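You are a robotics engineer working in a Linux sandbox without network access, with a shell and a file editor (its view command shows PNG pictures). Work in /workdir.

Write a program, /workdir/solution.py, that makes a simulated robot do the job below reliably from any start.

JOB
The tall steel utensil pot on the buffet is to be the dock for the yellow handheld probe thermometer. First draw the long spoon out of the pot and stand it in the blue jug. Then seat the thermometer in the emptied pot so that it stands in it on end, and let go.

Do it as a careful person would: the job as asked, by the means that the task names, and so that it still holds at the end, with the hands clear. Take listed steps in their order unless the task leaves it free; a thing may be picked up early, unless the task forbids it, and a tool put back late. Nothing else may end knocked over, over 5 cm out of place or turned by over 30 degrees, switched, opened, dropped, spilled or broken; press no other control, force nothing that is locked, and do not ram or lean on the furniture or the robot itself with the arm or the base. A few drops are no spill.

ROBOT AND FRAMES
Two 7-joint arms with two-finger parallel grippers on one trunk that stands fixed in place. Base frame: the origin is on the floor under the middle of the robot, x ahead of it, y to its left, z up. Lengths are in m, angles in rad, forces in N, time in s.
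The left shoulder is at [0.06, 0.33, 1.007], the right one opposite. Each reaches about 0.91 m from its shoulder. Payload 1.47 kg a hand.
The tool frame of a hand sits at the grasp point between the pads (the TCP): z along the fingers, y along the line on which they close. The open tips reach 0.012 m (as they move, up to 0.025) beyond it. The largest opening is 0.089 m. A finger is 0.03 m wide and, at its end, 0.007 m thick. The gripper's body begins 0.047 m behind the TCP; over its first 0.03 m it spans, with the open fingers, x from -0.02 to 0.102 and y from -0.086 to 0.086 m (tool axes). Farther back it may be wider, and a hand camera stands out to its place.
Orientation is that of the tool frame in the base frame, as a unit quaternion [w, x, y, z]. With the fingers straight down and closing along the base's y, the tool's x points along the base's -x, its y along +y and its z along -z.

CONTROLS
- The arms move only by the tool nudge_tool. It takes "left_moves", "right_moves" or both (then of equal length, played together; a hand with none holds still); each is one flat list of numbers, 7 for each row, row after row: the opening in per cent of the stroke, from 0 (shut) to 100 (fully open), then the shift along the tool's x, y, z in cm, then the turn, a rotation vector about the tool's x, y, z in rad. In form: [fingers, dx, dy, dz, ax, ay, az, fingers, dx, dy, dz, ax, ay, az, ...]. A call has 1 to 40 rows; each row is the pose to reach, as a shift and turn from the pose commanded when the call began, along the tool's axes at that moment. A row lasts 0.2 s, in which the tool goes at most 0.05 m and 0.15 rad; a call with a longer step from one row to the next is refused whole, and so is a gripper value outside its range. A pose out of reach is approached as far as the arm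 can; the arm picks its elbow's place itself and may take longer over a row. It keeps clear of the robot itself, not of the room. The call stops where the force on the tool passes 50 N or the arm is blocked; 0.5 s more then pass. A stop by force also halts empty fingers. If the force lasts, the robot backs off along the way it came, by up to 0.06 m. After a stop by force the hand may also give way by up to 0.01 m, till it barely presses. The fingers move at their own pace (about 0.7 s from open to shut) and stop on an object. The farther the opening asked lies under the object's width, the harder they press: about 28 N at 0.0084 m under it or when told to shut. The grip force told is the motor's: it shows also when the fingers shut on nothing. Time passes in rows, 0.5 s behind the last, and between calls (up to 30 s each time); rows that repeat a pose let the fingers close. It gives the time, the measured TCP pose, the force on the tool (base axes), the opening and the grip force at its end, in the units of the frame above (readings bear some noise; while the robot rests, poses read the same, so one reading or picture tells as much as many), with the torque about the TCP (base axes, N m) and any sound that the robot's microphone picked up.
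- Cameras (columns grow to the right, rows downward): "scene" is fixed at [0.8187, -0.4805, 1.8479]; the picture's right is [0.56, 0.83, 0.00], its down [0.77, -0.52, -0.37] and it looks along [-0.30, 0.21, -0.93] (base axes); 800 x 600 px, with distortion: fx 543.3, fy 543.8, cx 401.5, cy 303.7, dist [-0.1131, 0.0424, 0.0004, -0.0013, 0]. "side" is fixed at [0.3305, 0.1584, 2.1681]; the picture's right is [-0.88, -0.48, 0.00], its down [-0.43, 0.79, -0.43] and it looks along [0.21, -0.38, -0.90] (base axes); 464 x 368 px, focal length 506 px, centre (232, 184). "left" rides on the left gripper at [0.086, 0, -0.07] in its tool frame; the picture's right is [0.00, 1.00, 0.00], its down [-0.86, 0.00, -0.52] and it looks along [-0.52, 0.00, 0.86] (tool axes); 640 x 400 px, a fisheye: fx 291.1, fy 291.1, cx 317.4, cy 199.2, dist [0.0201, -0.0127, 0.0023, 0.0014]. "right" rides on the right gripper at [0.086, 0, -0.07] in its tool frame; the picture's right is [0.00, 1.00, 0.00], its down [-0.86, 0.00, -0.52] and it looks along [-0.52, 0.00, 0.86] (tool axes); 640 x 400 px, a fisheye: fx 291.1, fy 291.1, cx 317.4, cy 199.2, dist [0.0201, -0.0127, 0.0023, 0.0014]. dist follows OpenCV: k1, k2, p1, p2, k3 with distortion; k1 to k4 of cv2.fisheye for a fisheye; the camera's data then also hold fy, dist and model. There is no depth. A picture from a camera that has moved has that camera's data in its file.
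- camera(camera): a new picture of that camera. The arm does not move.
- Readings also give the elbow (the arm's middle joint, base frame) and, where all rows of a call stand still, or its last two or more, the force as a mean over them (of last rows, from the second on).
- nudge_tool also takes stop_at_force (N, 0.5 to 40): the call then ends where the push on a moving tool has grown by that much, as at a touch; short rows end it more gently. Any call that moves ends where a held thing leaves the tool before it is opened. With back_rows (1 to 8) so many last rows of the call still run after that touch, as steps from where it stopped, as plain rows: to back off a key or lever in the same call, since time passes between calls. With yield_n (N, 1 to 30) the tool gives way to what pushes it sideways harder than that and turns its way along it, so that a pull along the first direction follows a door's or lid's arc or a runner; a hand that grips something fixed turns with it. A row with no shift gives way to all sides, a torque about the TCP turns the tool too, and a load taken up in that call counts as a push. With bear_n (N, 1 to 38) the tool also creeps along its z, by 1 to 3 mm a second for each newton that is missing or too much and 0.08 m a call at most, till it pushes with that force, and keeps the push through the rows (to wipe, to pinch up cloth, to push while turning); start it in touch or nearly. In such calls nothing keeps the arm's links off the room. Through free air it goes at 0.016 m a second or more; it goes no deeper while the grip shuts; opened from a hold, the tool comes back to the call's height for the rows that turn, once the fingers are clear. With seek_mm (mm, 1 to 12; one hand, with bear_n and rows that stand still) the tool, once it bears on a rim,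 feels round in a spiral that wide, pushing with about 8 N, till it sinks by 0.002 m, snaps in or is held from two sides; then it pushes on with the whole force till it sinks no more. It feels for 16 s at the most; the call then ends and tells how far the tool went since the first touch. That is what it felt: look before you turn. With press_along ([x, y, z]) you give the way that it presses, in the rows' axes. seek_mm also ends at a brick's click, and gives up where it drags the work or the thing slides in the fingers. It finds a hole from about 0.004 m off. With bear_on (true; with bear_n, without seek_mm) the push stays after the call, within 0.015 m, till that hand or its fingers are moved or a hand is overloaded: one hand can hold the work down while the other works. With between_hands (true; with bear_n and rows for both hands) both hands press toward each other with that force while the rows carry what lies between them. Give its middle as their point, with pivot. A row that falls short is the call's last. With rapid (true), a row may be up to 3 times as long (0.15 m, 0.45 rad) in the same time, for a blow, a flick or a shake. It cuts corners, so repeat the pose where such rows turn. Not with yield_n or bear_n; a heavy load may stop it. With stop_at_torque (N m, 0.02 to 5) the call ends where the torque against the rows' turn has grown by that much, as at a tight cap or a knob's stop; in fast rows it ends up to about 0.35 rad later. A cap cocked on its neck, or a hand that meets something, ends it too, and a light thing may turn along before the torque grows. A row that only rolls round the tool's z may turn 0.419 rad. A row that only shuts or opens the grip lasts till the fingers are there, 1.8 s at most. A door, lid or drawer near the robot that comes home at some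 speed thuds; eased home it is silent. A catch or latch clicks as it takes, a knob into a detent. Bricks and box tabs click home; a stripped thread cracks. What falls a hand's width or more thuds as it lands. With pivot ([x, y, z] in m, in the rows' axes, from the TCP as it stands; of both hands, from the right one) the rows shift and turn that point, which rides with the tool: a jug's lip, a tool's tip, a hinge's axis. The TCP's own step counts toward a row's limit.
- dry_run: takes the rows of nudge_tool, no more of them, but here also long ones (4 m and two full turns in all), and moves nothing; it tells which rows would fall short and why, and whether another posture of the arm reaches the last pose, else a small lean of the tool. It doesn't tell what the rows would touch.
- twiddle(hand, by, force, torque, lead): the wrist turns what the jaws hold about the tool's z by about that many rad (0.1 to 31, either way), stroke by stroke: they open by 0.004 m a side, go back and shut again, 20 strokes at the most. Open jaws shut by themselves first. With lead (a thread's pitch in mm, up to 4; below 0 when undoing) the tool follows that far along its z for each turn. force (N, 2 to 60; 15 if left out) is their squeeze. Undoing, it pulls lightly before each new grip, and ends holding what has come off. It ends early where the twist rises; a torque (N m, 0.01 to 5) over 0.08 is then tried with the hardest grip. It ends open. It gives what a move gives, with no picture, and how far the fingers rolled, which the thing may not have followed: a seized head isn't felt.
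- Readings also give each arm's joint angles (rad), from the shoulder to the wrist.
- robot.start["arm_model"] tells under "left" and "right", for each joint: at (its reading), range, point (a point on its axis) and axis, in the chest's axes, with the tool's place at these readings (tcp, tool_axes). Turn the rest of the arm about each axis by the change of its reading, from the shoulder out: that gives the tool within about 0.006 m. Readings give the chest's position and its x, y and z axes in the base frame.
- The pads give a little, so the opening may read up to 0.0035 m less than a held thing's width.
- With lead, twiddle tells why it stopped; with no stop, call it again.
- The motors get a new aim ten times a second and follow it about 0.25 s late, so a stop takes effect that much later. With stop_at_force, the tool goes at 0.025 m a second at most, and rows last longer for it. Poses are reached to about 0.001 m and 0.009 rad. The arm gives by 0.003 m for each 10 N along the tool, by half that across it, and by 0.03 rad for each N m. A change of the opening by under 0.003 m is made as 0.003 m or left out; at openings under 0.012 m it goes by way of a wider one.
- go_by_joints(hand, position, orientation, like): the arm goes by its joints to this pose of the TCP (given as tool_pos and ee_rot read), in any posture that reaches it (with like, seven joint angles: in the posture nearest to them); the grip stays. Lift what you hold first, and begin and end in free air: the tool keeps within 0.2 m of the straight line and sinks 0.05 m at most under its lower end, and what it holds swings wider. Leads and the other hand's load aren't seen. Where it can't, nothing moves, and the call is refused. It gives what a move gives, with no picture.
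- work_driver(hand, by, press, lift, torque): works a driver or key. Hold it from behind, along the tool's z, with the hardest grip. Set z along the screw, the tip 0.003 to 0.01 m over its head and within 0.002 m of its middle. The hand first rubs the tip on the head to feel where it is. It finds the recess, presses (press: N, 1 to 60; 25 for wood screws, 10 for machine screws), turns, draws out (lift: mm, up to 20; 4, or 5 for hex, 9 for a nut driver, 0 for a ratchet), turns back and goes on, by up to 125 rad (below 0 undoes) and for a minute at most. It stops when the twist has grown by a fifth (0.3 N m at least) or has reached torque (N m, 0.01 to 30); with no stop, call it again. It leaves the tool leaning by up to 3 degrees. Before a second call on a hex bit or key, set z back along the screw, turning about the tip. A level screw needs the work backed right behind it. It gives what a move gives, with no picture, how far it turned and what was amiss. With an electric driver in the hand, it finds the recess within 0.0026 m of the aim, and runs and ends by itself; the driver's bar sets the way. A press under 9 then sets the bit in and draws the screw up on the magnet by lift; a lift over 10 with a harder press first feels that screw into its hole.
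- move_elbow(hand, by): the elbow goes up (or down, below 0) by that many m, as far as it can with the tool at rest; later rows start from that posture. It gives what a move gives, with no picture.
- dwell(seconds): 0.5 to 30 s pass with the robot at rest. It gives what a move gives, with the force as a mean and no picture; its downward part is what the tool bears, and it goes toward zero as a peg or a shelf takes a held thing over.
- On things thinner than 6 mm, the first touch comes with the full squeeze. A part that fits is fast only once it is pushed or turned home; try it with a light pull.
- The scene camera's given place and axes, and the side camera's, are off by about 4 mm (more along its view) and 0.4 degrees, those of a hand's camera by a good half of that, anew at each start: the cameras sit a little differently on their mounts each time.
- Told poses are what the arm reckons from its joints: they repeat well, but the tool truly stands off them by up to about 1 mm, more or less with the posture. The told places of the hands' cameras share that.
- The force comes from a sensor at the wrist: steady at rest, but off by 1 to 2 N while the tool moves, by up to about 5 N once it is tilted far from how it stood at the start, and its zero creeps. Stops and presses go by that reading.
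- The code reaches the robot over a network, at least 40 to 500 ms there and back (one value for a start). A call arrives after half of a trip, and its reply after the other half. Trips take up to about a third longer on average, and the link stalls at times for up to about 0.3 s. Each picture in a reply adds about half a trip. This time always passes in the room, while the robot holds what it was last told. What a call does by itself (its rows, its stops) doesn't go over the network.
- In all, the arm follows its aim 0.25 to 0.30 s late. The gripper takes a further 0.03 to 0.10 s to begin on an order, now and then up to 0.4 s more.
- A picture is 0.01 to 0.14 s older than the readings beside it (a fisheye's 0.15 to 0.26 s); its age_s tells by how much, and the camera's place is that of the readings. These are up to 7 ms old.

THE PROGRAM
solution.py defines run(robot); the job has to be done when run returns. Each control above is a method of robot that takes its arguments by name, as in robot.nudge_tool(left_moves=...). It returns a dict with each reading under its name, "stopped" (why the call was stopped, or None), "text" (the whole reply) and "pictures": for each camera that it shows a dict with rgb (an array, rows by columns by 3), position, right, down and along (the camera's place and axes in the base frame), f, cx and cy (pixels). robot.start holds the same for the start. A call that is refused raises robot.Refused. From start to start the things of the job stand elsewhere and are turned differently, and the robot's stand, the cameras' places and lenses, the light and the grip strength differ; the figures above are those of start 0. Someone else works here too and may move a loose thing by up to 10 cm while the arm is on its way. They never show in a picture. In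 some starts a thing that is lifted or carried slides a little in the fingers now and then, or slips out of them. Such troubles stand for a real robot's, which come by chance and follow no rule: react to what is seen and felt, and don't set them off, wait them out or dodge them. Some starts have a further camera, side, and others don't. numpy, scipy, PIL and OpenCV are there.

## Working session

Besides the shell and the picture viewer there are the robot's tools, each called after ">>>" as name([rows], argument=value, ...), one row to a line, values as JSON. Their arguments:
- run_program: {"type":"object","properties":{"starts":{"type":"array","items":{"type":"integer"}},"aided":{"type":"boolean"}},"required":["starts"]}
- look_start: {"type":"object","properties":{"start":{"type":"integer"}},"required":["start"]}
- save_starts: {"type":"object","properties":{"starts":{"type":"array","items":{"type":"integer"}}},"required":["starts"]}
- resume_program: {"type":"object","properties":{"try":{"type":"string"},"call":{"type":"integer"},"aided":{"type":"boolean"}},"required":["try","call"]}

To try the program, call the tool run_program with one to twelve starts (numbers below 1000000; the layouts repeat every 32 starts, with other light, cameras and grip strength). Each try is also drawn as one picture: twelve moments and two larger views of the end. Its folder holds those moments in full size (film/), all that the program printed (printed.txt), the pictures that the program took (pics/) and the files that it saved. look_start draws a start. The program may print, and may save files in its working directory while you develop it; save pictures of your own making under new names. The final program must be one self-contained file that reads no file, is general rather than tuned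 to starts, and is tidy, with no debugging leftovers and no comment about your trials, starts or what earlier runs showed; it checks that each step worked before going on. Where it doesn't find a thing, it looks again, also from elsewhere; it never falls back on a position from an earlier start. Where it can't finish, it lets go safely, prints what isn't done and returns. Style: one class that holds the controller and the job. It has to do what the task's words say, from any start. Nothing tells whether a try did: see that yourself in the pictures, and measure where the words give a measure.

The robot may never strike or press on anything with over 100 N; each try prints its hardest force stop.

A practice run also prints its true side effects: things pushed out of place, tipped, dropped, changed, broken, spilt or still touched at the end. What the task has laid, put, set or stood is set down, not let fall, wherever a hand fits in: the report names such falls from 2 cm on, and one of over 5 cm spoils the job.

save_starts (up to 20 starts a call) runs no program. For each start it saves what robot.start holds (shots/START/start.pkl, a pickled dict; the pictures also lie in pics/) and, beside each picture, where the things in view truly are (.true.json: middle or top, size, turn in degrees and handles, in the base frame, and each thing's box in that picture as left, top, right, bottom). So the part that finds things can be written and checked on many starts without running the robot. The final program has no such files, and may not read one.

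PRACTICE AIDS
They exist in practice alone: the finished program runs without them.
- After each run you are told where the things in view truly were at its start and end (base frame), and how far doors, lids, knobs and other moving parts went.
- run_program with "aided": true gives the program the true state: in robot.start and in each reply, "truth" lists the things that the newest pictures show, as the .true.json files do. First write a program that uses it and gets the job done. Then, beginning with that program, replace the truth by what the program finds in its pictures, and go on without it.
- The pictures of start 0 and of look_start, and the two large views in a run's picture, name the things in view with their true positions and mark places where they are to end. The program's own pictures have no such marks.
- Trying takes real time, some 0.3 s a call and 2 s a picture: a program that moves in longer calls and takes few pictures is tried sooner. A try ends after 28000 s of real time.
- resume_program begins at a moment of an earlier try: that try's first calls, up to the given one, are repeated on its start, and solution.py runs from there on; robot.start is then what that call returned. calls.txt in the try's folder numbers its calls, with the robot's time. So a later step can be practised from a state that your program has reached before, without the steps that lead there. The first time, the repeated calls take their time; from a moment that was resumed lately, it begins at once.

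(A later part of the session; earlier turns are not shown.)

```bash
cd /workdir; cat dev/main.py
```

```text
"""Stand the long spoon in the blue jug, then dock the probe thermometer in the utensil pot.

The right arm does the work and the left one is moved aside. Lengths are in m and angles in rad,
in the base frame. A pose is a pair of the TCP and the tool's axes (the columns of a matrix).
A seat tells how a thing sits in the fingers: x, y and z of its foot in the tool frame, and the
pitch of the tool at which it hangs plumb.
"""
import cv2
import numpy as np
from scipy.optimize import least_squares
from scipy.spatial import cKDTree
from scipy.spatial.transform import Rotation

DEG = np.pi / 180
UP = np.array([0.0, 0.0, 1.0])

# The buffet and the sizes of the things on it.
TOP = 0.900
BUFFET = (0.15, 1.00, -0.85, 0.35)
VESSEL_FLOOR = TOP + 0.004
RIM_Z = {"pot": TOP + 0.160, "jug": TOP + 0.150}
RIM_RADIUS = {"pot": 0.0500, "jug": 0.0475}
SPOON_LENGTH = 0.235
THERMOMETER_LENGTH = 0.220
BODY_LENGTH, BODY_WIDTH, BODY_DEPTH, BODY_FILLET = 0.100, 0.032, 0.018, 0.006
TO_TIP = THERMOMETER_LENGTH - BODY_LENGTH / 2  # From the middle of the body.
CLEAR_Z = TOP + 0.265  # Above everything, a standing spoon included.

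# The right arm. The hand's bulk is a set of balls in the tool frame: x, y, z and radius.
SHOULDER = np.array([0.06, -0.33, 1.007])
FLANGE, WRIST_OFFSET, WRIST_REACH = 0.247, 0.076, 0.630
STROKE, FINGERTIP = 0.089, 0.024
HAND = np.array([[0, -0.05, -0.045, 0.025], [0, 0.05, -0.045, 0.025], [0, 0, -0.09, 0.054],
                 [0, 0, -0.15, 0.045], [-0.045, 0, -0.1, 0.025], [0.06, 0, -0.09, 0.02],
                 [0.093, 0, -0.088, 0.02]])
STRADDLE = 0.056  # The opening with which the fingers go down around the thermometer.
OPEN_TIPS = np.array([[x, side * STRADDLE / 2, FINGERTIP] for x in (-0.012, 0, 0.012) for side in (-1, 1)])

# Bearings from the shoulder in which the hand's camera searches the buffet.
LOOKOUTS = np.array([10, -20, 35, -45]) * DEG
# Places of the TCP, from a vessel's rim, at which the camera sees past the fingers and their load.
EMPTY_STANDS = np.array([[-0.16, 0, 0.215]])
LOADED_STANDS = np.array([[-0.14, -0.18, 0.3], [-0.14, 0.18, 0.3]])
TRIES = 12


# Geometry

def unit(vector):
    return vector / np.linalg.norm(vector, axis=-1, keepdims=True)


def wrap(angle):
    return (angle + np.pi) % (2 * np.pi) - np.pi


def heading(angle):
    """The level unit vector with this bearing."""
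    return np.stack([np.cos(angle), np.sin(angle), np.zeros_like(angle)], -1)


def bearing(vector):
    return np.arctan2(vector[1], vector[0])


def apart(a, b):
    """The level distance between points."""
    return np.linalg.norm((a - b)[..., :2], axis=-1)


def at_height(point, z):
    return np.array([point[0], point[1], z])


def turn(rotation_vector):
    return Rotation.from_rotvec(rotation_vector).as_matrix()


def frame(azimuth, pitch):
    """Tool axes that close level, the fingers raised from straight down toward the azimuth."""
    x = heading(azimuth) * np.cos(pitch) + UP * np.sin(pitch)
    z = heading(azimuth) * np.sin(pitch) - UP * np.cos(pitch)
    return np.column_stack([x, np.cross(z, x), z])


def overreach(point, axes):
    """How far a pose puts the wrist beyond the arm's reach."""
    fingers = axes[:, 2]
    flange = point - FLANGE * fingers - SHOULDER
    wrist = flange - WRIST_OFFSET * unit(flange - (flange @ fingers) * fingers)
    return max(0.0, np.linalg.norm(wrist) - WRIST_REACH)


def within_reach(point, axes):
    """The pose, drawn level toward the shoulder as far as the arm needs."""
    while overreach(point, axes) and apart(point, SHOULDER) > 0.25:
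        point = point - 0.005 * heading(bearing(point - SHOULDER))
    return point, axes


def around(point, half):
    return point[0] - half, point[0] + half, point[1] - half, point[1] + half


def level(area, z, step):
    """A level grid of points: rows along the base's x, columns along its y."""
    x, y = np.mgrid[area[0]:area[1]:step, area[2]:area[3]:step]
    return np.stack([x, y, np.full_like(x, z)], -1)


def placed(points, origins, yaws):
    """Copies of a set of points, turned about the vertical and shifted to each origin."""
    yaws = np.asarray(yaws)[..., None]
    return (origins[..., None, :] + points[:, :1] * heading(yaws)
            + points[:, 1:2] * heading(yaws + np.pi / 2) + points[:, 2:] * UP)


# Pictures

def project(pic, points):
    """Pixels of points; what the lens cannot see lands far outside the picture."""
    axes = np.array([pic["right"], pic["down"], pic["along"]], float)
    x, y, z = np.moveaxis((points - pic["position"]) @ axes.T, -1, 0)
    k = pic.get("dist", np.zeros(5))
    r = np.hypot(x, y) + 1e-12
    angle = np.arctan2(r, z)
    if pic.get("model") == "fisheye":
        gain = angle * np.polyval([k[3], k[2], k[1], k[0], 1], angle ** 2) / r
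        u, v = x * gain, y * gain
    else:
        x, y = x / np.maximum(z, 1e-3), y / np.maximum(z, 1e-3)
        s = x * x + y * y
        gain = np.polyval([k[4], k[1], k[0], 1], s)
        u = x * gain + 2 * k[2] * x * y + k[3] * (s + 2 * x * x)
        v = y * gain + 2 * k[3] * x * y + k[2] * (s + 2 * y * y)
    pixels = np.stack([u * pic["f"] + pic["cx"], v * pic.get("fy", pic["f"]) + pic["cy"]], -1)
    return np.where(angle[..., None] < 60 * DEG, pixels, -1000.0)


def sample(pic, image, points):
    """Values of an image made from this picture, at a two-dimensional array of points."""
    pixels = project(pic, points).astype(np.float32)
    return cv2.remap(np.asarray(image, np.float32), pixels, None, cv2.INTER_LINEAR)


def smooth(pic):
    return cv2.GaussianBlur(np.asarray(pic["rgb"], np.float32) / 255, (0, 0), 0.75)


def morph(mask, operation, size):
    kernel = cv2.getStructuringElement(cv2.MORPH_ELLIPSE, (size, size))
    return cv2.morphologyEx(mask.astype(np.uint8), operation, kernel)


def colour_mask(pic, colour):
    """Where the picture shows the buffet's "wood", "yellow" or "blue"."""
    h, s, v = cv2.split(cv2.cvtColor(smooth(pic), cv2.COLOR_RGB2HSV))
    if colour == "blue":
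        return (h > 195) & (h < 250) & (s > 0.3) & (v > 0.05)
    warm = (h > 26) & (h < 40) & (s > 0.6) & (v > 0.3)
    h = h - (np.median(h[warm]) if warm.any() else 32)  # The wood's hue gives the colour cast.
    low, high = (-5.5, 8) if colour == "wood" else (8, 35)
    return (h > low) & (h < high) & (s > 0.42) & (v > 0.1)


def shows(pic, colour, points):
    return sample(pic, colour_mask(pic, colour), points) > 0.5


def rod_evidence(pic, rods, radius):
    """How much each point of each straight row of points stands out from both its sides, from 0 to 1."""
    tone = np.sqrt(smooth(pic))
    tone += 0.5 * (tone - tone.mean(-1, keepdims=True))
    sight = rods - pic["position"]
    pixel = np.linalg.norm(sight, axis=-1, keepdims=True) / pic["f"]
    across = unit(np.cross(rods[:, -1:] - rods[:, :1], sight[:, :1])) * (radius + 2 * pixel)
    left, middle, right = (sample(pic, tone, rods + k * across) for k in (-1, 0, 1))
    ridge = np.linalg.norm(2 * middle - left - right, axis=-1) - np.linalg.norm(left - right, axis=-1)
    ridge = np.maximum(ridge, 0)
    return ridge / (ridge + 0.14)


# Finding the things

def find_rims(pic, vessel, area):
    """Likely centres of a vessel's rim as (score from 0 to 1, point), the best first."""
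    step, radius = 0.002, RIM_RADIUS[vessel]
    grid = level(area, RIM_Z[vessel], step)
    plan = sample(pic, smooth(pic), grid)
    seen = morph(sample(pic, np.ones(pic["rgb"].shape[:2]), grid) > 0.99, cv2.MORPH_ERODE, 5)
    gx, gy = (cv2.Sobel(np.sqrt(plan), -1, k, 1 - k) / 8 for k in (0, 1))
    xx, yy, xy = (gx * gx).sum(-1), (gy * gy).sum(-1), (gx * gy).sum(-1)
    edges = seen * (xx - yy + 2j * xy) / (xx + yy + 0.015 ** 2)  # Their phase is twice their direction.
    dx, dy = np.mgrid[-30:31, -30:31] * step
    r, radial = np.hypot(dx, dy), np.exp(2j * np.arctan2(dy, dx))
    ring = np.exp(-0.5 * ((r - radius) / step) ** 2)
    ring, disc = ring / ring.sum(), (r < radius - 0.004) / np.sum(r < radius - 0.004)

    def mean(field, kernel):
        return cv2.filter2D(np.float32(field), -1, np.float32(kernel), borderType=cv2.BORDER_CONSTANT)

    score = sum(mean(part(edges ** n), part(ring * radial ** n)) / 2
                for n in (1, 2) for part in (np.real, np.imag))
    blue = shows(pic, "blue", grid)
    if vessel == "jug":
        score *= np.clip(mean(blue, disc) / 0.35, 0, 1)
    else:
        steel = (plan.max(-1) < 0.42) & ~blue & ~shows(pic, "wood", grid)
        docked = morph(shows(pic, "yellow", grid), cv2.MORPH_CLOSE, 15)
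        score *= np.clip((mean(steel, disc) + np.minimum(mean(docked, disc), 0.3) - 0.55) / 0.25, 0, 1)
    found = []
    for i, j in np.argwhere((score == cv2.dilate(score, np.ones((31, 31)))) & (score > 0.2)):
        peak = np.s_[max(i - 2, 0):i + 3, max(j - 2, 0):j + 3]
        share = np.maximum(score[peak] - 0.85 * score[i, j], 0)
        found.append((score[i, j], np.tensordot(share / share.sum(), grid[peak], 2)))
    return sorted(found, key=lambda rim: -rim[0])


def stances(vessel, centre):
    """The ways in which a long thing may lean in a vessel: its feet and its axes."""
    feet = level(around(np.zeros(2), 0.0401), 0, 0.008).reshape(-1, 3)
    feet = feet[(np.linalg.norm(feet, axis=1) < 0.041) & (abs(feet[:, 1]) < 0.025)]
    angles = np.arange(0, 360, 2) * DEG
    rests = placed(np.array([[RIM_RADIUS[vessel] - 0.0075, 0, 0]]), centre, angles)
    feet = placed(feet, at_height(centre, VESSEL_FLOOR), angles)
    return feet.reshape(-1, 3), unit(rests - feet).reshape(-1, 3)


def find_standing_spoon(pics, vessel, centre, least_score):
    """The foot and axis of the spoon in a vessel, or None."""
    feet, axes = stances(vessel, centre)
    rods = np.linspace(feet + 0.06 * axes, feet + (SPOON_LENGTH - 0.003) * axes, 40, axis=1)
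    evidence = []
    for pic in pics:
        eye = pic["position"]
        crossing = eye + (rods - eye) * (centre[2] - eye[2]) / (rods[..., 2:] - eye[2])
        off_rim = abs(apart(crossing, centre) - RIM_RADIUS[vessel] + 0.001) > 0.005
        length = apart(project(pic, rods[:, :1]), project(pic, rods[:, -1:]))
        trust = off_rim * np.minimum(length / 40, 1)  # The rim looks like a rod; so does any speck, end on.
        evidence += [trust * rod_evidence(pic, rods, radius) for radius in (0.002, 0.005)]
    evidence = np.mean(evidence, 0)
    score = np.sqrt(evidence.mean(1) * evidence[:, -8:].mean(1))
    best = score.argmax()
    return (feet[best], axes[best]) if score[best] > least_score else None


def thermometer_stands(pics, centre):
    """Whether all pictures show the thermometer's yellow end at one place above the pot's rim."""
    feet, axes = stances("pot", centre)
    end = np.array([feet + (THERMOMETER_LENGTH - short) * axes for short in (0.015, 0.02, 0.025)])
    return np.all([shows(pic, "yellow", end) for pic in pics], (0, 1)).any()


def yellow_bodies(pic, area):
    """Yields each yellow patch of the thermometer body's size as two opposite lies, with its fullness.

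    A lie is the point of the buffet under the body's middle, and the bearing of the probe.
    """
    step = 0.001
    grid = level(area, TOP + 0.011, step)
    yellow = morph(morph(shows(pic, "yellow", grid), cv2.MORPH_OPEN, 3), cv2.MORPH_CLOSE, 13)
    for contour in cv2.findContours(yellow, cv2.RETR_EXTERNAL, cv2.CHAIN_APPROX_SIMPLE)[0]:
        (x, y), (length, width), yaw = cv2.minAreaRect(np.float32(contour[:, 0, ::-1] * step))
        if length < width:
            length, width, yaw = width, length, yaw + 90
        if abs(length - BODY_LENGTH) < 0.02 and 0.013 < width < 0.052:
            fullness = cv2.contourArea(contour) * step ** 2 / (length * width)
            for way in (yaw * DEG, yaw * DEG + np.pi):
                yield (np.array([area[0] + x, area[2] + y, TOP]), way), fullness


def find_lying_thermometer(pic, area):
    """The lie of the yellow body that has a probe, or None."""
    best, lie = 0.18, None
    for (middle, way), fullness in yellow_bodies(pic, area):
        fan = way + np.linspace(-5, 5, 31) * DEG
        probes = np.vstack([placed(np.linspace([0.06, aside, 0.01], [0.16, aside, 0.01], 40), middle, fan)
                            for aside in (-0.004, 0, 0.004)])
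        score = fullness ** 2 * rod_evidence(pic, probes, 0.002).mean(1).max()
        if score > best:
            best, lie = score, (middle, way)
    return lie


def still_lies(pic, lie):
    """Whether the yellow of the thermometer's body fills its expected outline and keeps to it."""
    local = level(around(np.zeros(2), 0.08), 0.014, 0.002).reshape(-1, 3)
    yellow = shows(pic, "yellow", placed(local, *lie)[None])[0]
    outside = np.maximum(abs(local[:, 0]) - BODY_LENGTH / 2, abs(local[:, 1]) - BODY_WIDTH / 2)
    inside = yellow[outside < 0]
    return inside.mean() > 0.15 and yellow[(outside > 0.008) & (outside < 0.025)].sum() < 0.2 * inside.sum()


def find_seat(pic, pose, seat, across):
    """The seat that fits the held thermometer's outline, starting from a rough one, or None."""
    size = np.array([BODY_LENGTH, across, BODY_WIDTH + BODY_DEPTH - across])
    normals = unit(np.mgrid[-3.5:4, -3.5:4, -3.5:4].reshape(3, -1).T)
    body = np.sign(normals) * (size / 2 - BODY_FILLET) + BODY_FILLET * normals + [TO_TIP, 0, 0]

    def pixels(seat):
        return project(pic, pose[0] + (seat[:3] + body @ turn([0, seat[3] - np.pi / 2, 0])) @ pose[1].T)

    def extents(points):
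        return (points @ heading(np.arange(0, 360, 15) * DEG)[:, :2].T).max(0)

    yellow = morph(morph(colour_mask(pic, "yellow"), cv2.MORPH_CLOSE, 3), cv2.MORPH_OPEN, 3)
    _, patches, stats, centres = cv2.connectedComponentsWithStats(yellow)
    columns, rows = pixels(seat).T
    own = (stats[:, 4] > 70) & (abs(centres[:, 0] - columns.mean()) < 32) & (centres[:, 1] > rows.min())
    seen = np.argwhere(own[patches] & (yellow > 0))[:, ::-1]
    if not len(seen):
        return None
    outline = extents(seen)
    fit = least_squares(lambda seat: extents(pixels(seat)) - outline, seat,
                        x_scale=[0.01, 0.01, 0.01, 0.1], loss="soft_l1", f_scale=0.5)
    return fit.x if abs(fit.fun).mean() < 3 else None


def map_clutter(pics, lie, known):
    """What surrounds the thermometer: search trees of "tall" and of "all" things, and the "edge".

    A place is free if any picture shows bare wood through it. `known` are points of tall things.
    """
    grid = level(BUFFET, TOP, 0.004)
    along = np.clip((grid - lie[0]) @ heading(lie[1]), -0.045, TO_TIP)
    own = apart(grid, lie[0] + along[..., None] * heading(lie[1])) < np.where(along < 0.06, 0.022, 0.007)

    def views(colour, height):
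        return np.sum([shows(pic, colour, grid + height * UP) for pic in pics], 0)

    patches = cv2.connectedComponents(np.uint8(own | (views("wood", 0) > 0)), connectivity=4)[1]
    bare = patches == patches[own][0]
    edge = np.median(grid[bare.argmax(0), 0, 0][abs(grid[0, :, 1] - lie[0][1]) < 0.2])
    on_top = grid[..., 0] > edge + 0.01
< truncated lines 336-536 >
...r a little and brings it over open wood. Returns the lie below it."""
        goal = roomier_lie(grip, lie, clutter)
        self.follow([grip_pose(grip, lie, 0.025), grip_pose(grip, goal, 0.025)], step=0.012)
        return goal

    def straddle(self, grip, lie):
        """Lowers the open fingers around the thermometer, watching it on the way. Returns its lie."""
        point, axes = grip_pose(grip, lie)
        self.rise()
        self.swing(*within_reach(at_height(point, CLEAR_Z + 0.07), axes))
        self.opening = STRADDLE
        self.move(point + 0.14 * UP, axes)
        seen = next((body for body, _ in yellow_bodies(self.look(), around(lie[0], 0.1))
                     if apart(body[0], lie[0]) < 0.015 and abs(wrap(body[1] - lie[1])) < 10 * DEG), None)
        if not seen:
            raise RuntimeError("the thermometer is no longer where it was seen")
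        self.close_in(*grip_pose(grip, seen, 0.04))
        if not still_lies(self.look(), seen):
            raise RuntimeError("the thermometer is no longer where it was seen")
        self.close_in(*grip_pose(grip, seen))
        return seen

    def stand_in(self, vessel, rest, lean):
        """Stands the held thing in a vessel, passing the rim's level `rest` beyond the middle.

        It is let go when it already leans at the far rim, as a fall onto the rim makes its foot skid.
        """
        for _ in range(3):
            centre, azimuth = self.locate(vessel)
            lean = max(lean, self.seat[3] - 66 * DEG)  # More lean keeps the wrist higher.
            ahead = heading(azimuth)
            foot = centre + rest * ahead - (centre[2] - VESSEL_FLOOR) * (UP + np.tan(lean) * ahead)
            high = within_reach(*self.holding(at_height(centre - 0.06 * ahead, CLEAR_Z), azimuth))
            over = self.holding(centre + 0.035 * UP, azimuth)
            self.follow([high, over], step=0.025)
            entry = [self.holding(centre - 0.03 * UP, azimuth),
                     self.holding(foot + 0.03 * UP - 0.012 * ahead, azimuth, lean)]
            if not self.follow(entry, step=0.01, guard=4) and self.over_vessel():
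                self.move(*self.holding(foot + 0.018 * UP, azimuth, lean), step=0.004)
                self.touch_down(*self.holding(foot - 0.025 * UP, azimuth, lean))
                self.release()
                return
            self.move(*over, step=0.02)
        raise RuntimeError(f"the way into the {vessel} was not found")

    def holding(self, foot, azimuth, lean=0.0):
        """The pose that puts the held thing's foot here, with its top leaning toward the azimuth.

        Where the arm would have to stretch too far for that, the top leans back as much as needed.
        """
        for back in np.arange(0, 25, 2) * DEG:
            axes = frame(azimuth, self.seat[3] - lean + back)
            point = foot - axes @ self.seat[:3]
            if not overreach(point, axes):
                break
        return point, axes

    def grasp(self, foot, axis, thinnest, thickest):
        """Shuts the fingers on a thing and notes how it sits in them."""
        opening = self.opening
        self.set_opening(0.0)
        if not thinnest < self.state["right_finger_gap"] < thickest:
            self.set_opening(max(opening, 0.045))
            raise RuntimeError("the fingers missed their grip")
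        point, axes = self.pose()
        self.holds, self.gauge = True, None
        self.seat = np.append((foot - point) @ axes, np.arctan2(axes[:, 0] @ axis, -axes[:, 2] @ axis))
        self.home = foot, bearing(axes[:, 1]) + np.pi / 2, self.seat[3] - np.arcsin(axes[2, 0])

    def note_sliding(self, pic):
        """Measures anew how the thermometer sits in the fingers."""
        across, error = self.gauge
        seen = find_seat(pic, self.pose(), self.seat, across)
        if seen is not None:
            self.seat = seen - error
        if not 45 * DEG < self.seat[3] < 88 * DEG:
            raise RuntimeError("the thermometer has turned too far in the fingers")

    def release(self):
        self.holds = False
        self.set_opening(min(self.state["right_finger_gap"] + 0.022, STROKE))
        point, axes = self.pose()
        self.move(point - 0.07 * axes[:, 2], axes, step=0.015)

    # Looking

    def look(self, camera="right"):
        if camera == "right":
            self.command("dwell", seconds=0.5)  # The picture lags, so the hand has to be at rest.
        return self.robot.camera(camera=camera)["pictures"][camera]

    def search(self):
        """Yields the pictures of all cameras, with the hand at one lookout after another."""
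        for lookout in LOOKOUTS:
            self.go_to_lookout(lookout)
            yield [self.look(camera) for camera in ["right"] + self.fixed_cameras]

    def go_to_lookout(self, lookout):
        self.travel(at_height(SHOULDER + 0.40 * heading(lookout), 1.30), lookout, 35 * DEG)

    def guesses(self, vessel):
        """Yields places where a vessel may stand, starting with where it was seen last."""
        if vessel in self.vessels:
            yield self.vessels[vessel]
        for pics in self.search():
            rims = [rim for pic in pics for rim in find_rims(pic, vessel, BUFFET) if rim[0] > 0.3]
            support = [sum(score ** 2 for score, other in rims if apart(other, centre) < 0.03)
                       for _, centre in rims]
            if rims:
                yield rims[np.argmax(support)][1]

    def locate(self, vessel):
        """Measures a vessel's rim from nearby. Returns its centre and the azimuth to work from."""
        for guess in self.guesses(vessel):
            azimuth = self.facing(guess)
            stands = placed(LOADED_STANDS if self.holds else EMPTY_STANDS, guess, azimuth)
            self.travel(stands[apart(stands, self.pose()[0]).argmin()], azimuth, 38 * DEG)
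            pic = self.look()
            if self.holds and self.gauge:
                self.note_sliding(pic)
            rims = find_rims(pic, vessel, around(guess, 0.17))
            if rims and rims[0][0] > 0.43:
                if vessel not in self.vessels or apart(self.vessels[vessel], rims[0][1]) > 0.007:
                    self.vessels[vessel] = rims[0][1]  # Otherwise the finer measure from above holds.
                return self.vessels[vessel], self.facing(self.vessels[vessel])
        raise RuntimeError(f"the {vessel} was not found")

    def facing(self, centre):
        """The azimuth that leaves the arm at ease at a vessel and clear of the spoon in the jug."""
        straight = bearing(centre - SHOULDER)
        azimuths = straight + np.arange(-20, 91, 2) * DEG
        wrists = centre - 0.28 * heading(azimuths)
        stretch = apart(wrists, SHOULDER)
        cost = abs(azimuths - straight - 15 * DEG) + 60 * abs(stretch - np.clip(stretch, 0.27, 0.555))
        if self.spoon_top is not None:
            arm = np.vstack([np.linspace(SHOULDER, wrists, 20), np.linspace(wrists, (wrists + centre) / 2, 8)])
            cost += 15 * np.maximum(0.14 - apart(arm, self.spoon_top).min(0), 0)
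        return azimuths[cost.argmin()]

    def inspect(self, vessel):
        """Pictures down into a vessel from three places."""
        centre, azimuth = self.locate(vessel)
        pics, centres = [], []
        for roll in np.array([-13, 0, 13]) * DEG:
            swivel = turn(roll * heading(azimuth))
            eye = at_height(centre - 0.05 * heading(azimuth), CLEAR_Z + 0.03)
            self.move(*within_reach(centre + swivel @ (eye - centre), swivel @ frame(azimuth, 38 * DEG)))
            pics.append(self.look())
            rims = find_rims(pics[-1], vessel, around(centre, 0.08))
            if not rims or rims[0][0] < 0.33 or apart(rims[0][1], centre) > 0.012:
                raise RuntimeError(f"the {vessel} is no longer where it was seen")
            centres.append(rims[0][1])
        self.vessels[vessel] = np.mean(centres, 0)
        return pics

    def spoon_in_jug(self):
        """Whether the spoon is seen standing in the jug. Notes its top, to keep the arm off it."""
        spoon = find_standing_spoon(self.inspect("jug"), "jug", self.vessels["jug"], least_score=0.31)
        if spoon:
            self.spoon_top = spoon[0] + SPOON_LENGTH * spoon[1]
        return bool(spoon)

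    def over_vessel(self):
        """Whether the view between the knuckles falls into a vessel rather than on the bare buffet."""
        point, axes = self.pose()
        window = level((-0.003, 0.003, -0.003, 0.003), -0.028, 0.001) @ axes.T + point
        return shows(self.look(), "wood", window).mean() < 0.7

    def survey_thermometer(self):
        """The lie of the thermometer and maps of the clutter around it, or None if it is not seen."""
        for pics in self.search():
            for guess in filter(None, (find_lying_thermometer(pic, BUFFET) for pic in pics)):
                azimuth = bearing(guess[0] - SHOULDER)
                over = SHOULDER + max(apart(guess[0], SHOULDER) - 0.03, 0.30) * heading(azimuth)
                views = []
                for aside in (0.12, -0.12, 0.0):
                    eye = at_height(over + aside * heading(azimuth + np.pi / 2), CLEAR_Z + 0.07)
                    self.travel(eye, azimuth, 22 * DEG)
                    views.append(self.look())
                lie = find_lying_thermometer(views[-1], around(guess[0], 0.2))
                if lie:
                    pot_wall = self.vessels["pot"] + 0.055 * heading(np.arange(0, 360, 15) * DEG)
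                    return lie, map_clutter(views, lie, np.vstack([pot_wall, self.spoon_top]))
        return None

    # Moving

    def pose(self, hand="right"):
        w, x, y, z = self.state[hand + "_ee_rot"]
        return np.array(self.state[hand + "_tool_pos"]), Rotation.from_quat([x, y, z, w]).as_matrix()

    def command(self, control, **arguments):
        """Calls a control, keeps its readings and checks that a held thing is still held."""
        self.state = getattr(self.robot, control)(**arguments)
        stopped = self.state["stopped"] or ""
        if self.holds and ("left the tool" in stopped or self.state["right_finger_gap"] < 0.001):
            self.holds = False
            raise RuntimeError("the held thing slipped out of the fingers")
        return stopped

    def set_opening(self, opening):
        self.opening = opening
        self.command("nudge_tool", right_moves=[100 * opening / STROKE, 0, 0, 0, 0, 0, 0] * 2)

    def follow(self, poses, step=0.04, guard=None, hand="right"):
        """Moves through the poses by `step` a row. Tells whether a touch of `guard` N stopped it."""
        path = [self.pose(hand)]
        for point, axes in poses:
            start, start_axes = path[-1]
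            swivel = Rotation.from_matrix(axes @ start_axes.T).as_rotvec()
            count = int(max(np.linalg.norm(point - start), 0.3 * np.linalg.norm(swivel)) / step) + 1
            path += [(start + k * (point - start), turn(k * swivel) @ start_axes)
                     for k in np.arange(1, count + 1) / count]
        options = {"stop_at_force": guard} if guard else {}
        for first in range(1, len(path), 40):
            leg = path[first:first + 40]
            start, start_axes = self.pose(hand)
            rows = [[100 * self.opening / STROKE, *(100 * (point - start) @ start_axes),
                     *Rotation.from_matrix(start_axes.T @ axes).as_rotvec()] for point, axes in leg]
            stopped = self.command("nudge_tool", **{hand + "_moves": np.ravel(rows).tolist()}, **options)
            if guard and "force" in stopped:
                return True
            if stopped or np.linalg.norm(self.pose(hand)[0] - leg[-1][0]) > 0.025:
                raise RuntimeError(stopped or "the arm fell short of a pose")
        return False

    def move(self, point, axes, step=0.04, guard=None):
        return self.follow([(point, axes)], step, guard)

    def close_in(self, point, axes):
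        """Moves gently to a pose among the things and checks that it got there."""
        self.move(point, axes, step=0.01, guard=4)
        if np.linalg.norm(self.pose()[0] - point) > 0.008:
            raise RuntimeError("the hand did not get to its grip")

    def touch_down(self, point, axes):
        """Lowers the held thing until it meets its support twice at the same height."""
        height = np.inf
        for _ in range(TRIES):
            if not self.move(point, axes, step=0.002, guard=2):
                break
            if height - self.pose()[0][2] < 0.002:
                return
            height = self.pose()[0][2]
        raise RuntimeError("the held thing met no support")

    def rise(self):
        """Lifts the hand, and what it holds, above the things on the buffet."""
        point, axes = self.pose()
        lowest = point[2] + (axes[2] @ self.seat[:3] if self.holds else -0.05)
        if lowest < CLEAR_Z - 0.005:
            self.follow([within_reach(point + k * (CLEAR_Z - lowest) * UP, axes) for k in (0.3, 0.6, 1.0)],
                        step=0.025 if self.holds else 0.04)

    def travel(self, point, azimuth, pitch):
        """Goes to a pose high over the buffet; a held thing sets the height and the pitch."""
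        self.rise()
        if self.holds:
            self.carry(point, azimuth)
            return
        if self.opening < STROKE:
            self.set_opening(STROKE)
        self.swing(*within_reach(point, frame(azimuth, pitch)))

    def swing(self, point, axes):
        """Takes the empty hand through free air to a pose, in a posture with the elbow up."""
        arm = bearing(point - FLANGE * axes[:, 2] - SHOULDER)
        roll = np.clip(wrap(arm - bearing(axes[:, 1]) - np.pi / 2), -2.7, 2.7)
        orientation = np.roll(Rotation.from_matrix(axes).as_quat(), 1)
        stopped = self.command("go_by_joints", hand="right", position=point.tolist(),
                               orientation=orientation.tolist(),
                               like=[float(arm), -0.3, 0.0, 1.6, 0.0, 1.3, float(roll)])
        if stopped:
            raise RuntimeError(stopped)

    def carry(self, point, azimuth):
        """Carries the held thing above everything and brings it plumb, turning the way the wrist can."""
        start, axes = self.pose()
        unwound = bearing(start - SHOULDER) - self.state["right_joint angles"][6]
        start_azimuth = unwound + wrap(bearing(axes[:, 1]) + np.pi / 2 - unwound)
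        straight = bearing(point - SHOULDER)
        end = [*point[:2], straight + wrap(azimuth - straight), self.seat[3]]
        poses = []
        for x, y, *angles in np.linspace([*start[:2], start_azimuth, np.arcsin(axes[2, 0])], end, 9)[1:]:
            axes = frame(*angles)
            poses.append(within_reach(np.array([x, y, CLEAR_Z - axes[2] @ self.seat[:3]]), axes))
        self.follow(poses, step=0.03)
        if self.state["right_elbow"][2] < 1.2:
            self.command("move_elbow", hand="right", by=0.15)


def run(robot):
    Job(robot).run()
```

```bash
cd /workdir; cat dev/brief.sh; cat dev/short.sh; cat dev/wrap.py; cat dev/build.sh; ls; sh dev/brief.sh 024
```

```text
# usage: brief.sh NNN
for d in /workdir/runs/$1_start*; do echo "== $(basename $d)"; grep -h "seat fit\|spoon score\|TROUBLE\|REFUSED\|> shift_\|False\|SOUND\|blocked\|nudge 4.*STOP" $d/log.txt | sed 's/array//g; s/np.float64//g; s/ q \[[^]]*\]//; s/\([0-9]\.[0-9][0-9][0-9]\)[0-9]*/\1/g; s/  */ /g; s/grip .*//' | cut -c1-120; awk '/> meet_rim/{printf "\npush:"} / push /{printf " %s",$3} END{print ""}' $d/log.txt | grep .; grep "camera right" $d/log.txt | tail -1 | cut -c1-200; done
# usage: short.sh dir from to
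awk -v a=$2 -v b=$3 '{ if ($1 ~ /^[0-9]+$/) n=$1; if (n>=a && n<=b) print }' /workdir/runs/$1/log.txt | sed "s/array//g; s/np.float64//g; s/ q \[[^]]*\]//; s/\([0-9]\.[0-9][0-9][0-9][0-9]\)[0-9]*/\1/g; s/  */ /g; s/'long spoon'/S/; s/'probe thermometer'/T/; s/ elb [0-9.]*//" | cut -c1-${4:-190}


# ---- development logging (not part of the final program) ----
import time as _time
np.set_printoptions(precision=4, suppress=True, linewidth=220)
def _log(*a):
    with open('log.txt', 'a') as f: print(*a, file=f)
class _Proxy:
    def __init__(s, r): s.r = r; s.start = r.start; s.Refused = r.Refused; s.n = 0
    def __getattr__(s, name):
        def call(**k):
            s.n += 1
            try: l = getattr(s.r, name)(**k)
            except s.r.Refused as e:
                _log(s.n, 'REFUSED', name, e); raise
            if name == 'camera':
                t = l.get('truth') or []
                if isinstance(t, dict): t = t['things']
                _log(s.n, '   camera', k['camera'], [(x['name'], x.get('centre', x.get('top')), x.get('yaw'), x.get('tilt')) for x in t if x['name'] in ('long spoon', 'probe thermometer')])
            elif name == 'dwell' and k['seconds'] > 1:
                w,x,y,z=l['right_ee_rot']; a=Rotation.from_quat([x,y,z,w]).as_matrix(); _log(s.n, 'push', round(float(-heading(bearing(a[:,1])+np.pi/2) @ l['right_mean force']),2))
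            elif name != 'dwell':
                _log(s.n, '  ', name[:5], k.get('stop_at_force', ''), 't', l['time_s'], l['right_tool_pos'], 'q', np.round(l['right_joint angles'], 2).tolist(), 'F', l['right_ft_force'], 'gap', l['right_finger_gap'], l['right_grasp_force'], 'elb', l['right_elbow'][2], ('STOP ' + l['stopped']) if l['stopped'] else '', [('SOUND', v) for kk, v in l.items() if 'sound' in kk or 'heard' in kk] or '')
            return l
        return call
def _trace(owner, name, show=lambda r: r):
    f = owner[name] if isinstance(owner, dict) else getattr(owner, name)
    def g(*a, **k):
        if not isinstance(owner, dict): _log('>', name, [x for x in a if isinstance(x, str)])
        try: r = f(*a, **k)
        except RuntimeError as e:
            if name in ('move_spoon', 'dock_thermometer', 'clear_arms', 'recover'): _log('TROUBLE', name, e); print('trouble:', name, e)
            raise
        if isinstance(owner, dict) or r is not None: _log('<', name, [x for x in a if isinstance(x, str)], show(r))
        return r
    if isinstance(owner, dict): owner[name] = g
    else: setattr(owner, name, g)
_trace(globals(), 'find_rims', lambda r: [(round(float(s), 2), p[:2]) for s, p in r[:2]])
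for _n in ('find_standing_spoon', 'thermometer_stands', 'find_lying_thermometer', 'still_lies', 'roomier_lie', 'find_seat'): _trace(globals(), _n)
for _n in ('move_spoon', 'dock_thermometer', 'clear_arms', 'recover', 'draw_spoon', 'take_thermometer', 'shift_thermometer', 'stand_in', 'over_vessel', 'locate', 'touch_down', 'release'): _trace(Job, _n)
_trace(Job, 'survey_thermometer', lambda r: (r[0], 'room', cramp(END_GRIP, *r[0], r[1]), r[1]['edge']))
NEG = False
_ms = Job.move_spoon
def _move_spoon(self):
    if NEG and not self.vessels:
        _log('EMPTY'); find_standing_spoon(self.inspect("jug"), "jug", self.vessels["jug"], 0.3); self.vessels.clear()
    _ms(self)
    if NEG:
        keep = dict(self.vessels); _log('EMPTY'); find_standing_spoon(self.inspect("pot"), "pot", self.vessels["pot"], 0.3); self.vessels = keep
Job.move_spoon = _move_spoon
def run(robot):
    Job(_Proxy(robot)).run()
cd /workdir/dev
sed 's/^    best = score.argmax()$/    best = score.argmax(); _log("spoon score", score[best], "next", score[apart(rods[:, -1], rods[best, -1]) > 0.025].max(), "grip", feet[best] + 0.203 * axes[best])/; s/^    return fit.x if/    _log("seat fit", fit.x[:3], fit.x[3] \/ DEG, "from", seat[:3], seat[3] \/ DEG, "res", abs(fit.fun).mean())\n&/' main.py | cat - wrap.py > ../solution.py
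a.png
dev
pics
runs
shots
solution.py
start0
== 024_start0
spoon score 0.544 next 0.264 
spoon score 0.628 next 0.205 
> shift_thermometer []
seat fit [-0.177 0. 0.093] 68.389 from [-0.175 0. 0.086] 69.985 res 2.610
seat fit [-0.164 0.000 0.111] 62.610 from [-0.175 0. 0.086] 69.985 res 2.815
132    camera right [('long spoon', [0.621, -0.134, 1.02], 32.0, 12), ('probe thermometer', [0.858, -0.335, 1.013], -169.0, 84)]
== 024_start12
spoon score 0.585 next 0.186 
spoon score 0.456 next 0.246 
85 nudge 4 t 117.6 [0.403, -0.405, 0.943] F [-0.7, 0.0, 1.6] gap 0.056 0.1 elb 1.295 STOP stopped in row 4 (right hand):
TROUBLE dock_thermometer the hand did not get to its grip
seat fit [-0.179 0.003 0.090] 70.524 from [-0.176 -0.001 0.085] 70.224 res 1.420
seat fit [-0.166 0.003 0.115] 62.436 from [-0.176 -0.001 0.085] 70.224 res 0.458
142    camera right [('long spoon', [0.552, -0.084, 1.021], 45.0, 10), ('probe thermometer', [0.814, -0.174, 1.013], -141.0, 82)]
== 024_start17
spoon score 0.577 next 0.258 
spoon score 0.570 next 0.199 
seat fit [-0.133 0.001 0.151] 47.926 from [-0.176 0.000 0.084] 70.448 res 2.638
seat fit [-0.178 0.001 0.086] 70.459 from [-0.176 0.000 0.084] 70.448 res 3.024
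117    camera right [('long spoon', [0.485, -0.232, 1.021], 51.0, 10), ('probe thermometer', [0.872, -0.323, 1.013], -169.0, 84)]
== 024_start18
spoon score 0.567 next 0.205 
spoon score 0.433 next 0.236 
< still_lies [] False
TROUBLE dock_thermometer the thermometer is no longer where it was seen
seat fit [-0.175 0.003 0.087] 69.962 from [-0.175 -0.000 0.086] 69.925 res 2.905
TROUBLE dock_thermometer the held thing slipped out of the fingers
seat fit [-0.149 0.002 0.081] 69.087 from [-0.155 0.000 0.080] 69.782 res 0.921
< take_thermometer [] False
seat fit [-0.152 0.002 0.084] 69.460 from [-0.155 0.000 0.080] 69.782 res 0.968
174    camera right [('long spoon', [0.606, -0.14, 1.02], 148.0, 11), ('probe thermometer', [0.817, -0.252, 1.014], -153.0, 91)]
== 024_start40
spoon score 0.524 next 0.204 
spoon score 0.641 next 0.221 
seat fit [-0.186 0.001 0.086] 73.142 from [-0.176 0.001 0.085] 70.232 res 0.760
seat fit [-0.100 -0.000 0.180] 36.864 from [-0.176 0.001 0.085] 70.232 res 1.117
TROUBLE dock_thermometer the thermometer has turned too far in the fingers
seat fit [-0.186 0.001 0.093] 70.842 from [-0.175 0.000 0.086] 69.930 res 3.565
seat fit [-0.172 -0.000 0.091] 68.690 from [-0.175 0.000 0.086] 69.930 res 0.349
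157    camera right [('long spoon', [0.476, -0.081, 1.02], -117.0, 11), ('probe thermometer', [0.712, -0.148, 1.013], -150.0, 84)]
== 024_start50
spoon score 0.599 next 0.204 
spoon score 0.431 next 0.218 
seat fit [-0.176 0.001 0.091] 69.714 from [-0.176 -0.001 0.086] 70.285 res 1.574
seat fit [-0.174 0.000 0.094] 68.897 from [-0.176 -0.001 0.086] 70.285 res 3.066
117    camera right [('long spoon', [0.605, -0.138, 1.02], 151.0, 11), ('probe thermometer', [0.824, -0.251, 1.014], -167.0, 85)]
```

```bash
cd /workdir; sed -n 330,540p dev/main.py
```

```text
    patches = cv2.connectedComponents(np.uint8(own | (views("wood", 0) > 0)), connectivity=4)[1]
    bare = patches == patches[own][0]
    edge = np.median(grid[bare.argmax(0), 0, 0][abs(grid[0, :, 1] - lie[0][1]) < 0.2])
    on_top = grid[..., 0] > edge + 0.01
    tall = morph(on_top & ~bare & (views("wood", 0.04) == 0), cv2.MORPH_OPEN, 3) > 0
    for height in (0.06, 0.09, 0.12):  # The jug's handle overhangs bare wood.
        tall |= on_top & (views("blue", height) >= len(pics) - 1)
    return {"tall": cKDTree(np.vstack([grid[tall], known])[:, :2]),
            "all": cKDTree(grid[on_top & ~bare][:, :2]), "edge": edge}


# Grips on the lying thermometer, as poses in the frame of its lie (x toward the probe)

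def lying_grip(from_end, height, azimuth, pitch):
    axes = frame(azimuth, pitch)
    return np.array([from_end - BODY_LENGTH / 2, 0, height]) - FINGERTIP * axes[:, 2], axes


END_GRIP = lying_grip(0.033, 0.0075, np.pi, -20 * DEG)
EDGEWISE_GRIP = lying_grip(0.055, 0.016, np.pi, -20 * DEG)  # Keeps the pads off the button.
SHIFTING_GRIPS = [lying_grip(from_end, 0.008, azimuth, pitch * DEG)
                  for from_end in (0.062, 0.085) for pitch in (0, -20, 20) for azimuth in (np.pi, 0.0)]


def grip_pose(grip, lie, above=0.0):
    spin = turn(lie[1] * UP)
    return lie[0] + spin @ grip[0] + above * UP, spin @ grip[1]


def cramp(grip, middles, yaws, clutter):
    """How much room a grip lacks among the things and within the arm's reach, for each lie."""
    point, axes = grip
    balls = placed(point + HAND[:, :3] @ axes.T, middles, yaws)[..., :2]
    tips = placed(point + OPEN_TIPS @ axes.T, middles, yaws)[..., :2]
    flange = apart(placed(np.array([point - FLANGE * axes[:, 2]]), middles, yaws), SHOULDER)
    lacks = [HAND[:, 3] + 0.018 - clutter["tall"].query(balls)[0], 0.01 - clutter["all"].query(tips)[0],
             abs(flange - np.clip(flange, 0.175, 0.6))]
    return np.concatenate(lacks, -1).max(-1)


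def roomier_lie(grip, lie, clutter):
    """The nearest lie this grip can bring the thermometer to that is clear of the edge and all things."""
    dx, dy, turns = np.mgrid[-0.14:0.141:0.02, -0.14:0.141:0.02, -1.5:1.51:0.25].reshape(3, -1)
    shifts = np.column_stack([dx, dy, 0 * dx])
    middles = np.linspace(lie[0] + shifts / 5, lie[0] + shifts, 5)
    yaws = np.linspace(lie[1] + turns / 5, lie[1] + turns, 5)
    spine = np.linspace([-0.045, 0, 0], [TO_TIP, 0, 0], 11)
    body = spine[:, 0] < BODY_LENGTH / 2
    swept = placed(spine, middles, yaws)[..., :2]
    lacks = [cramp(END_GRIP, middles[-1], yaws[-1], clutter),
             cramp(grip, middles, yaws, clutter).max(0),
             (np.where(body, 0.04, 0.032) - clutter["tall"].query(swept)[0]).max((0, 2)),
             (np.where(body, 0.04, 0.012) - clutter["all"].query(swept[-1])[0]).max(1) / 2,
             (clutter["edge"] + 0.06 - swept[-1][:, body, 0].min(1)) / 4]
    best = np.argmin(20 * np.maximum(lacks, 0).sum(0) + np.hypot(dx, dy) + 0.06 * abs(turns))
    return middles[-1, best], yaws[-1, best]


class Job:
    """The controller and the job. A step that goes wrong raises RuntimeError and is tried again."""

    def __init__(self, robot):
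        self.robot = robot
        self.state = robot.start
        self.fixed_cameras = [name for name in ("scene", "side") if name in robot.start["pictures"]]
        self.opening = STROKE
        self.holds = False
        self.seat = None
        self.home = None  # Where the thing taken last can be set back: foot, azimuth and lean.
        self.gauge = None  # For a held thermometer: its width in the fingers and the camera's error on it.
        self.vessels = {}
        self.spoon_top = None

    # The job

    def run(self):
        steps = [(self.clear_arms, "moving the arms into place"),
                 (self.move_spoon, "standing the spoon in the jug"),
                 (self.dock_thermometer, "seating the thermometer in the pot")]
        for number, (step, _) in enumerate(steps):
            trouble = self.persist(step)
            if trouble:
                print(f"Not done: {', '.join(what for _, what in steps[number:])} ({trouble}).")
                break
        self.persist(self.withdraw)

    def persist(self, step):
        """Tries a step until it works. Returns what went wrong last if it never did."""
        trouble = None
        for _ in range(TRIES):
            try:
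                if trouble:
                    self.recover()
                step()
                return None
            except (RuntimeError, self.robot.Refused) as error:
                trouble = str(error)
        return trouble

    def recover(self):
        """Sets a held thing back where it was taken and brings the hand up into free air."""
        if self.holds:
            foot, azimuth, lean = self.home
            self.rise()
            self.swing(*within_reach(*self.holding(at_height(foot, CLEAR_Z + 0.02), azimuth, lean)))
            self.move(*self.holding(foot + 0.04 * UP, azimuth, lean), step=0.01, guard=4)
            self.touch_down(*self.holding(foot - 0.02 * UP, azimuth, lean))
            self.release()
        self.set_opening(max(self.opening, 0.04))
        self.rise()

    def clear_arms(self):
        point, axes = self.pose("left")
        self.follow([(np.array([0.30, max(point[1], 0.22), 1.30]), axes)], hand="left")
        self.move(at_height(SHOULDER + [0.28, 0.03, 0], 1.28), self.pose()[1])

    def move_spoon(self):
        self.locate("jug")
        if self.home and self.spoon_in_jug():  # An earlier attempt may have got it there.
            return
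        spoon = find_standing_spoon(self.inspect("pot"), "pot", self.vessels["pot"], least_score=0.24)
        if not spoon:
            raise RuntimeError("the spoon was not found")
        self.draw_spoon(*spoon)
        self.stand_in("jug", rest=0.039, lean=9 * DEG)
        if not self.spoon_in_jug():
            raise RuntimeError("the spoon is not to be seen in the jug")

    def dock_thermometer(self):
        survey = self.survey_thermometer()
        if survey:
            lie, clutter = survey
            if cramp(END_GRIP, *lie, clutter) > 0:
                lie = self.shift_thermometer(lie, clutter)
            flat = self.take_thermometer(lie, clutter)
            self.stand_in("pot", rest=0.0355 if flat else 0.031, lean=4 * DEG)
        if not thermometer_stands(self.inspect("pot"), self.vessels["pot"]):
            raise RuntimeError("the thermometer is not to be seen in the pot")

    def withdraw(self):
        self.recover()
        self.go_to_lookout(LOOKOUTS[0])

    # Handling

    def draw_spoon(self, foot, axis):
        """Takes the spoon by the top of its flat handle and lifts it out of the pot."""
        pot = self.vessels["pot"]
        handle = foot + (SPOON_LENGTH - 0.032) * axis
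        straight = bearing(pot - SHOULDER)
        options = []
        for azimuth in straight + np.arange(-15, 36, 5) * DEG:
            for pitch in np.arange(40, 71, 5) * DEG:
                z = frame(azimuth, pitch)[:, 2]
                y = unit(np.cross(z, axis))
                pose = handle - 0.008 * z, np.column_stack([np.cross(y, z), y, z])
                askew = abs(wrap(2 * (azimuth - bearing(handle - pot)))) / 2
                cost = (askew + 0.4 * abs(azimuth - straight) + abs(np.arccos(-z @ axis) - 60 * DEG)
                        + 3 * max(0, pitch - 60 * DEG) + 100 * overreach(*pose))
                options.append((cost, *pose))
        _, point, axes = min(options, key=lambda option: option[0])

        near = point - 0.08 * axes[:, 2]
        self.swing(*within_reach(at_height(near, CLEAR_Z + 0.04), axes))
        self.move(near, axes)
        rims = find_rims(self.look(), "pot", around(pot, 0.08))
        if not rims or apart(rims[0][1], pot) > 0.01:
            raise RuntimeError("the pot is no longer where it was seen")
        self.set_opening(0.045)
        self.close_in(point, axes)
        self.grasp(foot, axis, thinnest=0.0012, thickest=0.013)
        azimuth = self.facing(pot)
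        self.home = at_height(pot, VESSEL_FLOOR), azimuth, 0.0
        self.follow([(point + 0.015 * UP, axes),
                     self.holding(pot + 0.025 * UP - 0.01 * heading(azimuth), azimuth)], step=0.015)

    def take_thermometer(self, lie, clutter):
        """Takes the thermometer so that its probe can hang down. Tells whether it lay flat."""
        lie = self.straddle(END_GRIP, lie)
        self.set_opening(BODY_WIDTH - 0.004)
        flat = self.state["right_grasp_force"] > 8
        grip = END_GRIP if flat else EDGEWISE_GRIP
        if not flat:
            self.set_opening(0.05)
            self.close_in(*grip_pose(grip, lie))
        tip = lie[0] + TO_TIP * heading(lie[1])
        across, height = (BODY_WIDTH, BODY_DEPTH) if flat else (BODY_DEPTH, BODY_WIDTH)
        self.grasp(tip + height / 2 * UP, -heading(lie[1]), across - 0.005, across + 0.005)
        seen = find_seat(self.look(), self.pose(), self.seat, across)
        self.gauge = across, 0.0 if seen is None else seen - self.seat
        self.bring_clear(grip, lie, clutter)
        return flat

    def shift_thermometer(self, lie, clutter):
        """Lays the thermometer down again where the hand has room at its end. Returns its new lie."""
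        grip = min(SHIFTING_GRIPS, key=lambda grip: cramp(grip, *lie, clutter))
        lie = self.straddle(grip, lie)
        self.grasp(lie[0], UP, BODY_DEPTH - 0.005, BODY_WIDTH + 0.005)
        lie = self.bring_clear(grip, lie, clutter)
        self.touch_down(*grip_pose(grip, lie, -0.008))
        self.release()
        return lie

    def bring_clear(self, grip, lie, clutter):
        """Lifts the gripped thermometer a little and brings it over open wood. Returns the lie below it."""
        goal = roomier_lie(grip, lie, clutter)
        self.follow([grip_pose(grip, lie, 0.025), grip_pose(grip, goal, 0.025)], step=0.012)
        return goal

    def straddle(self, grip, lie):
```

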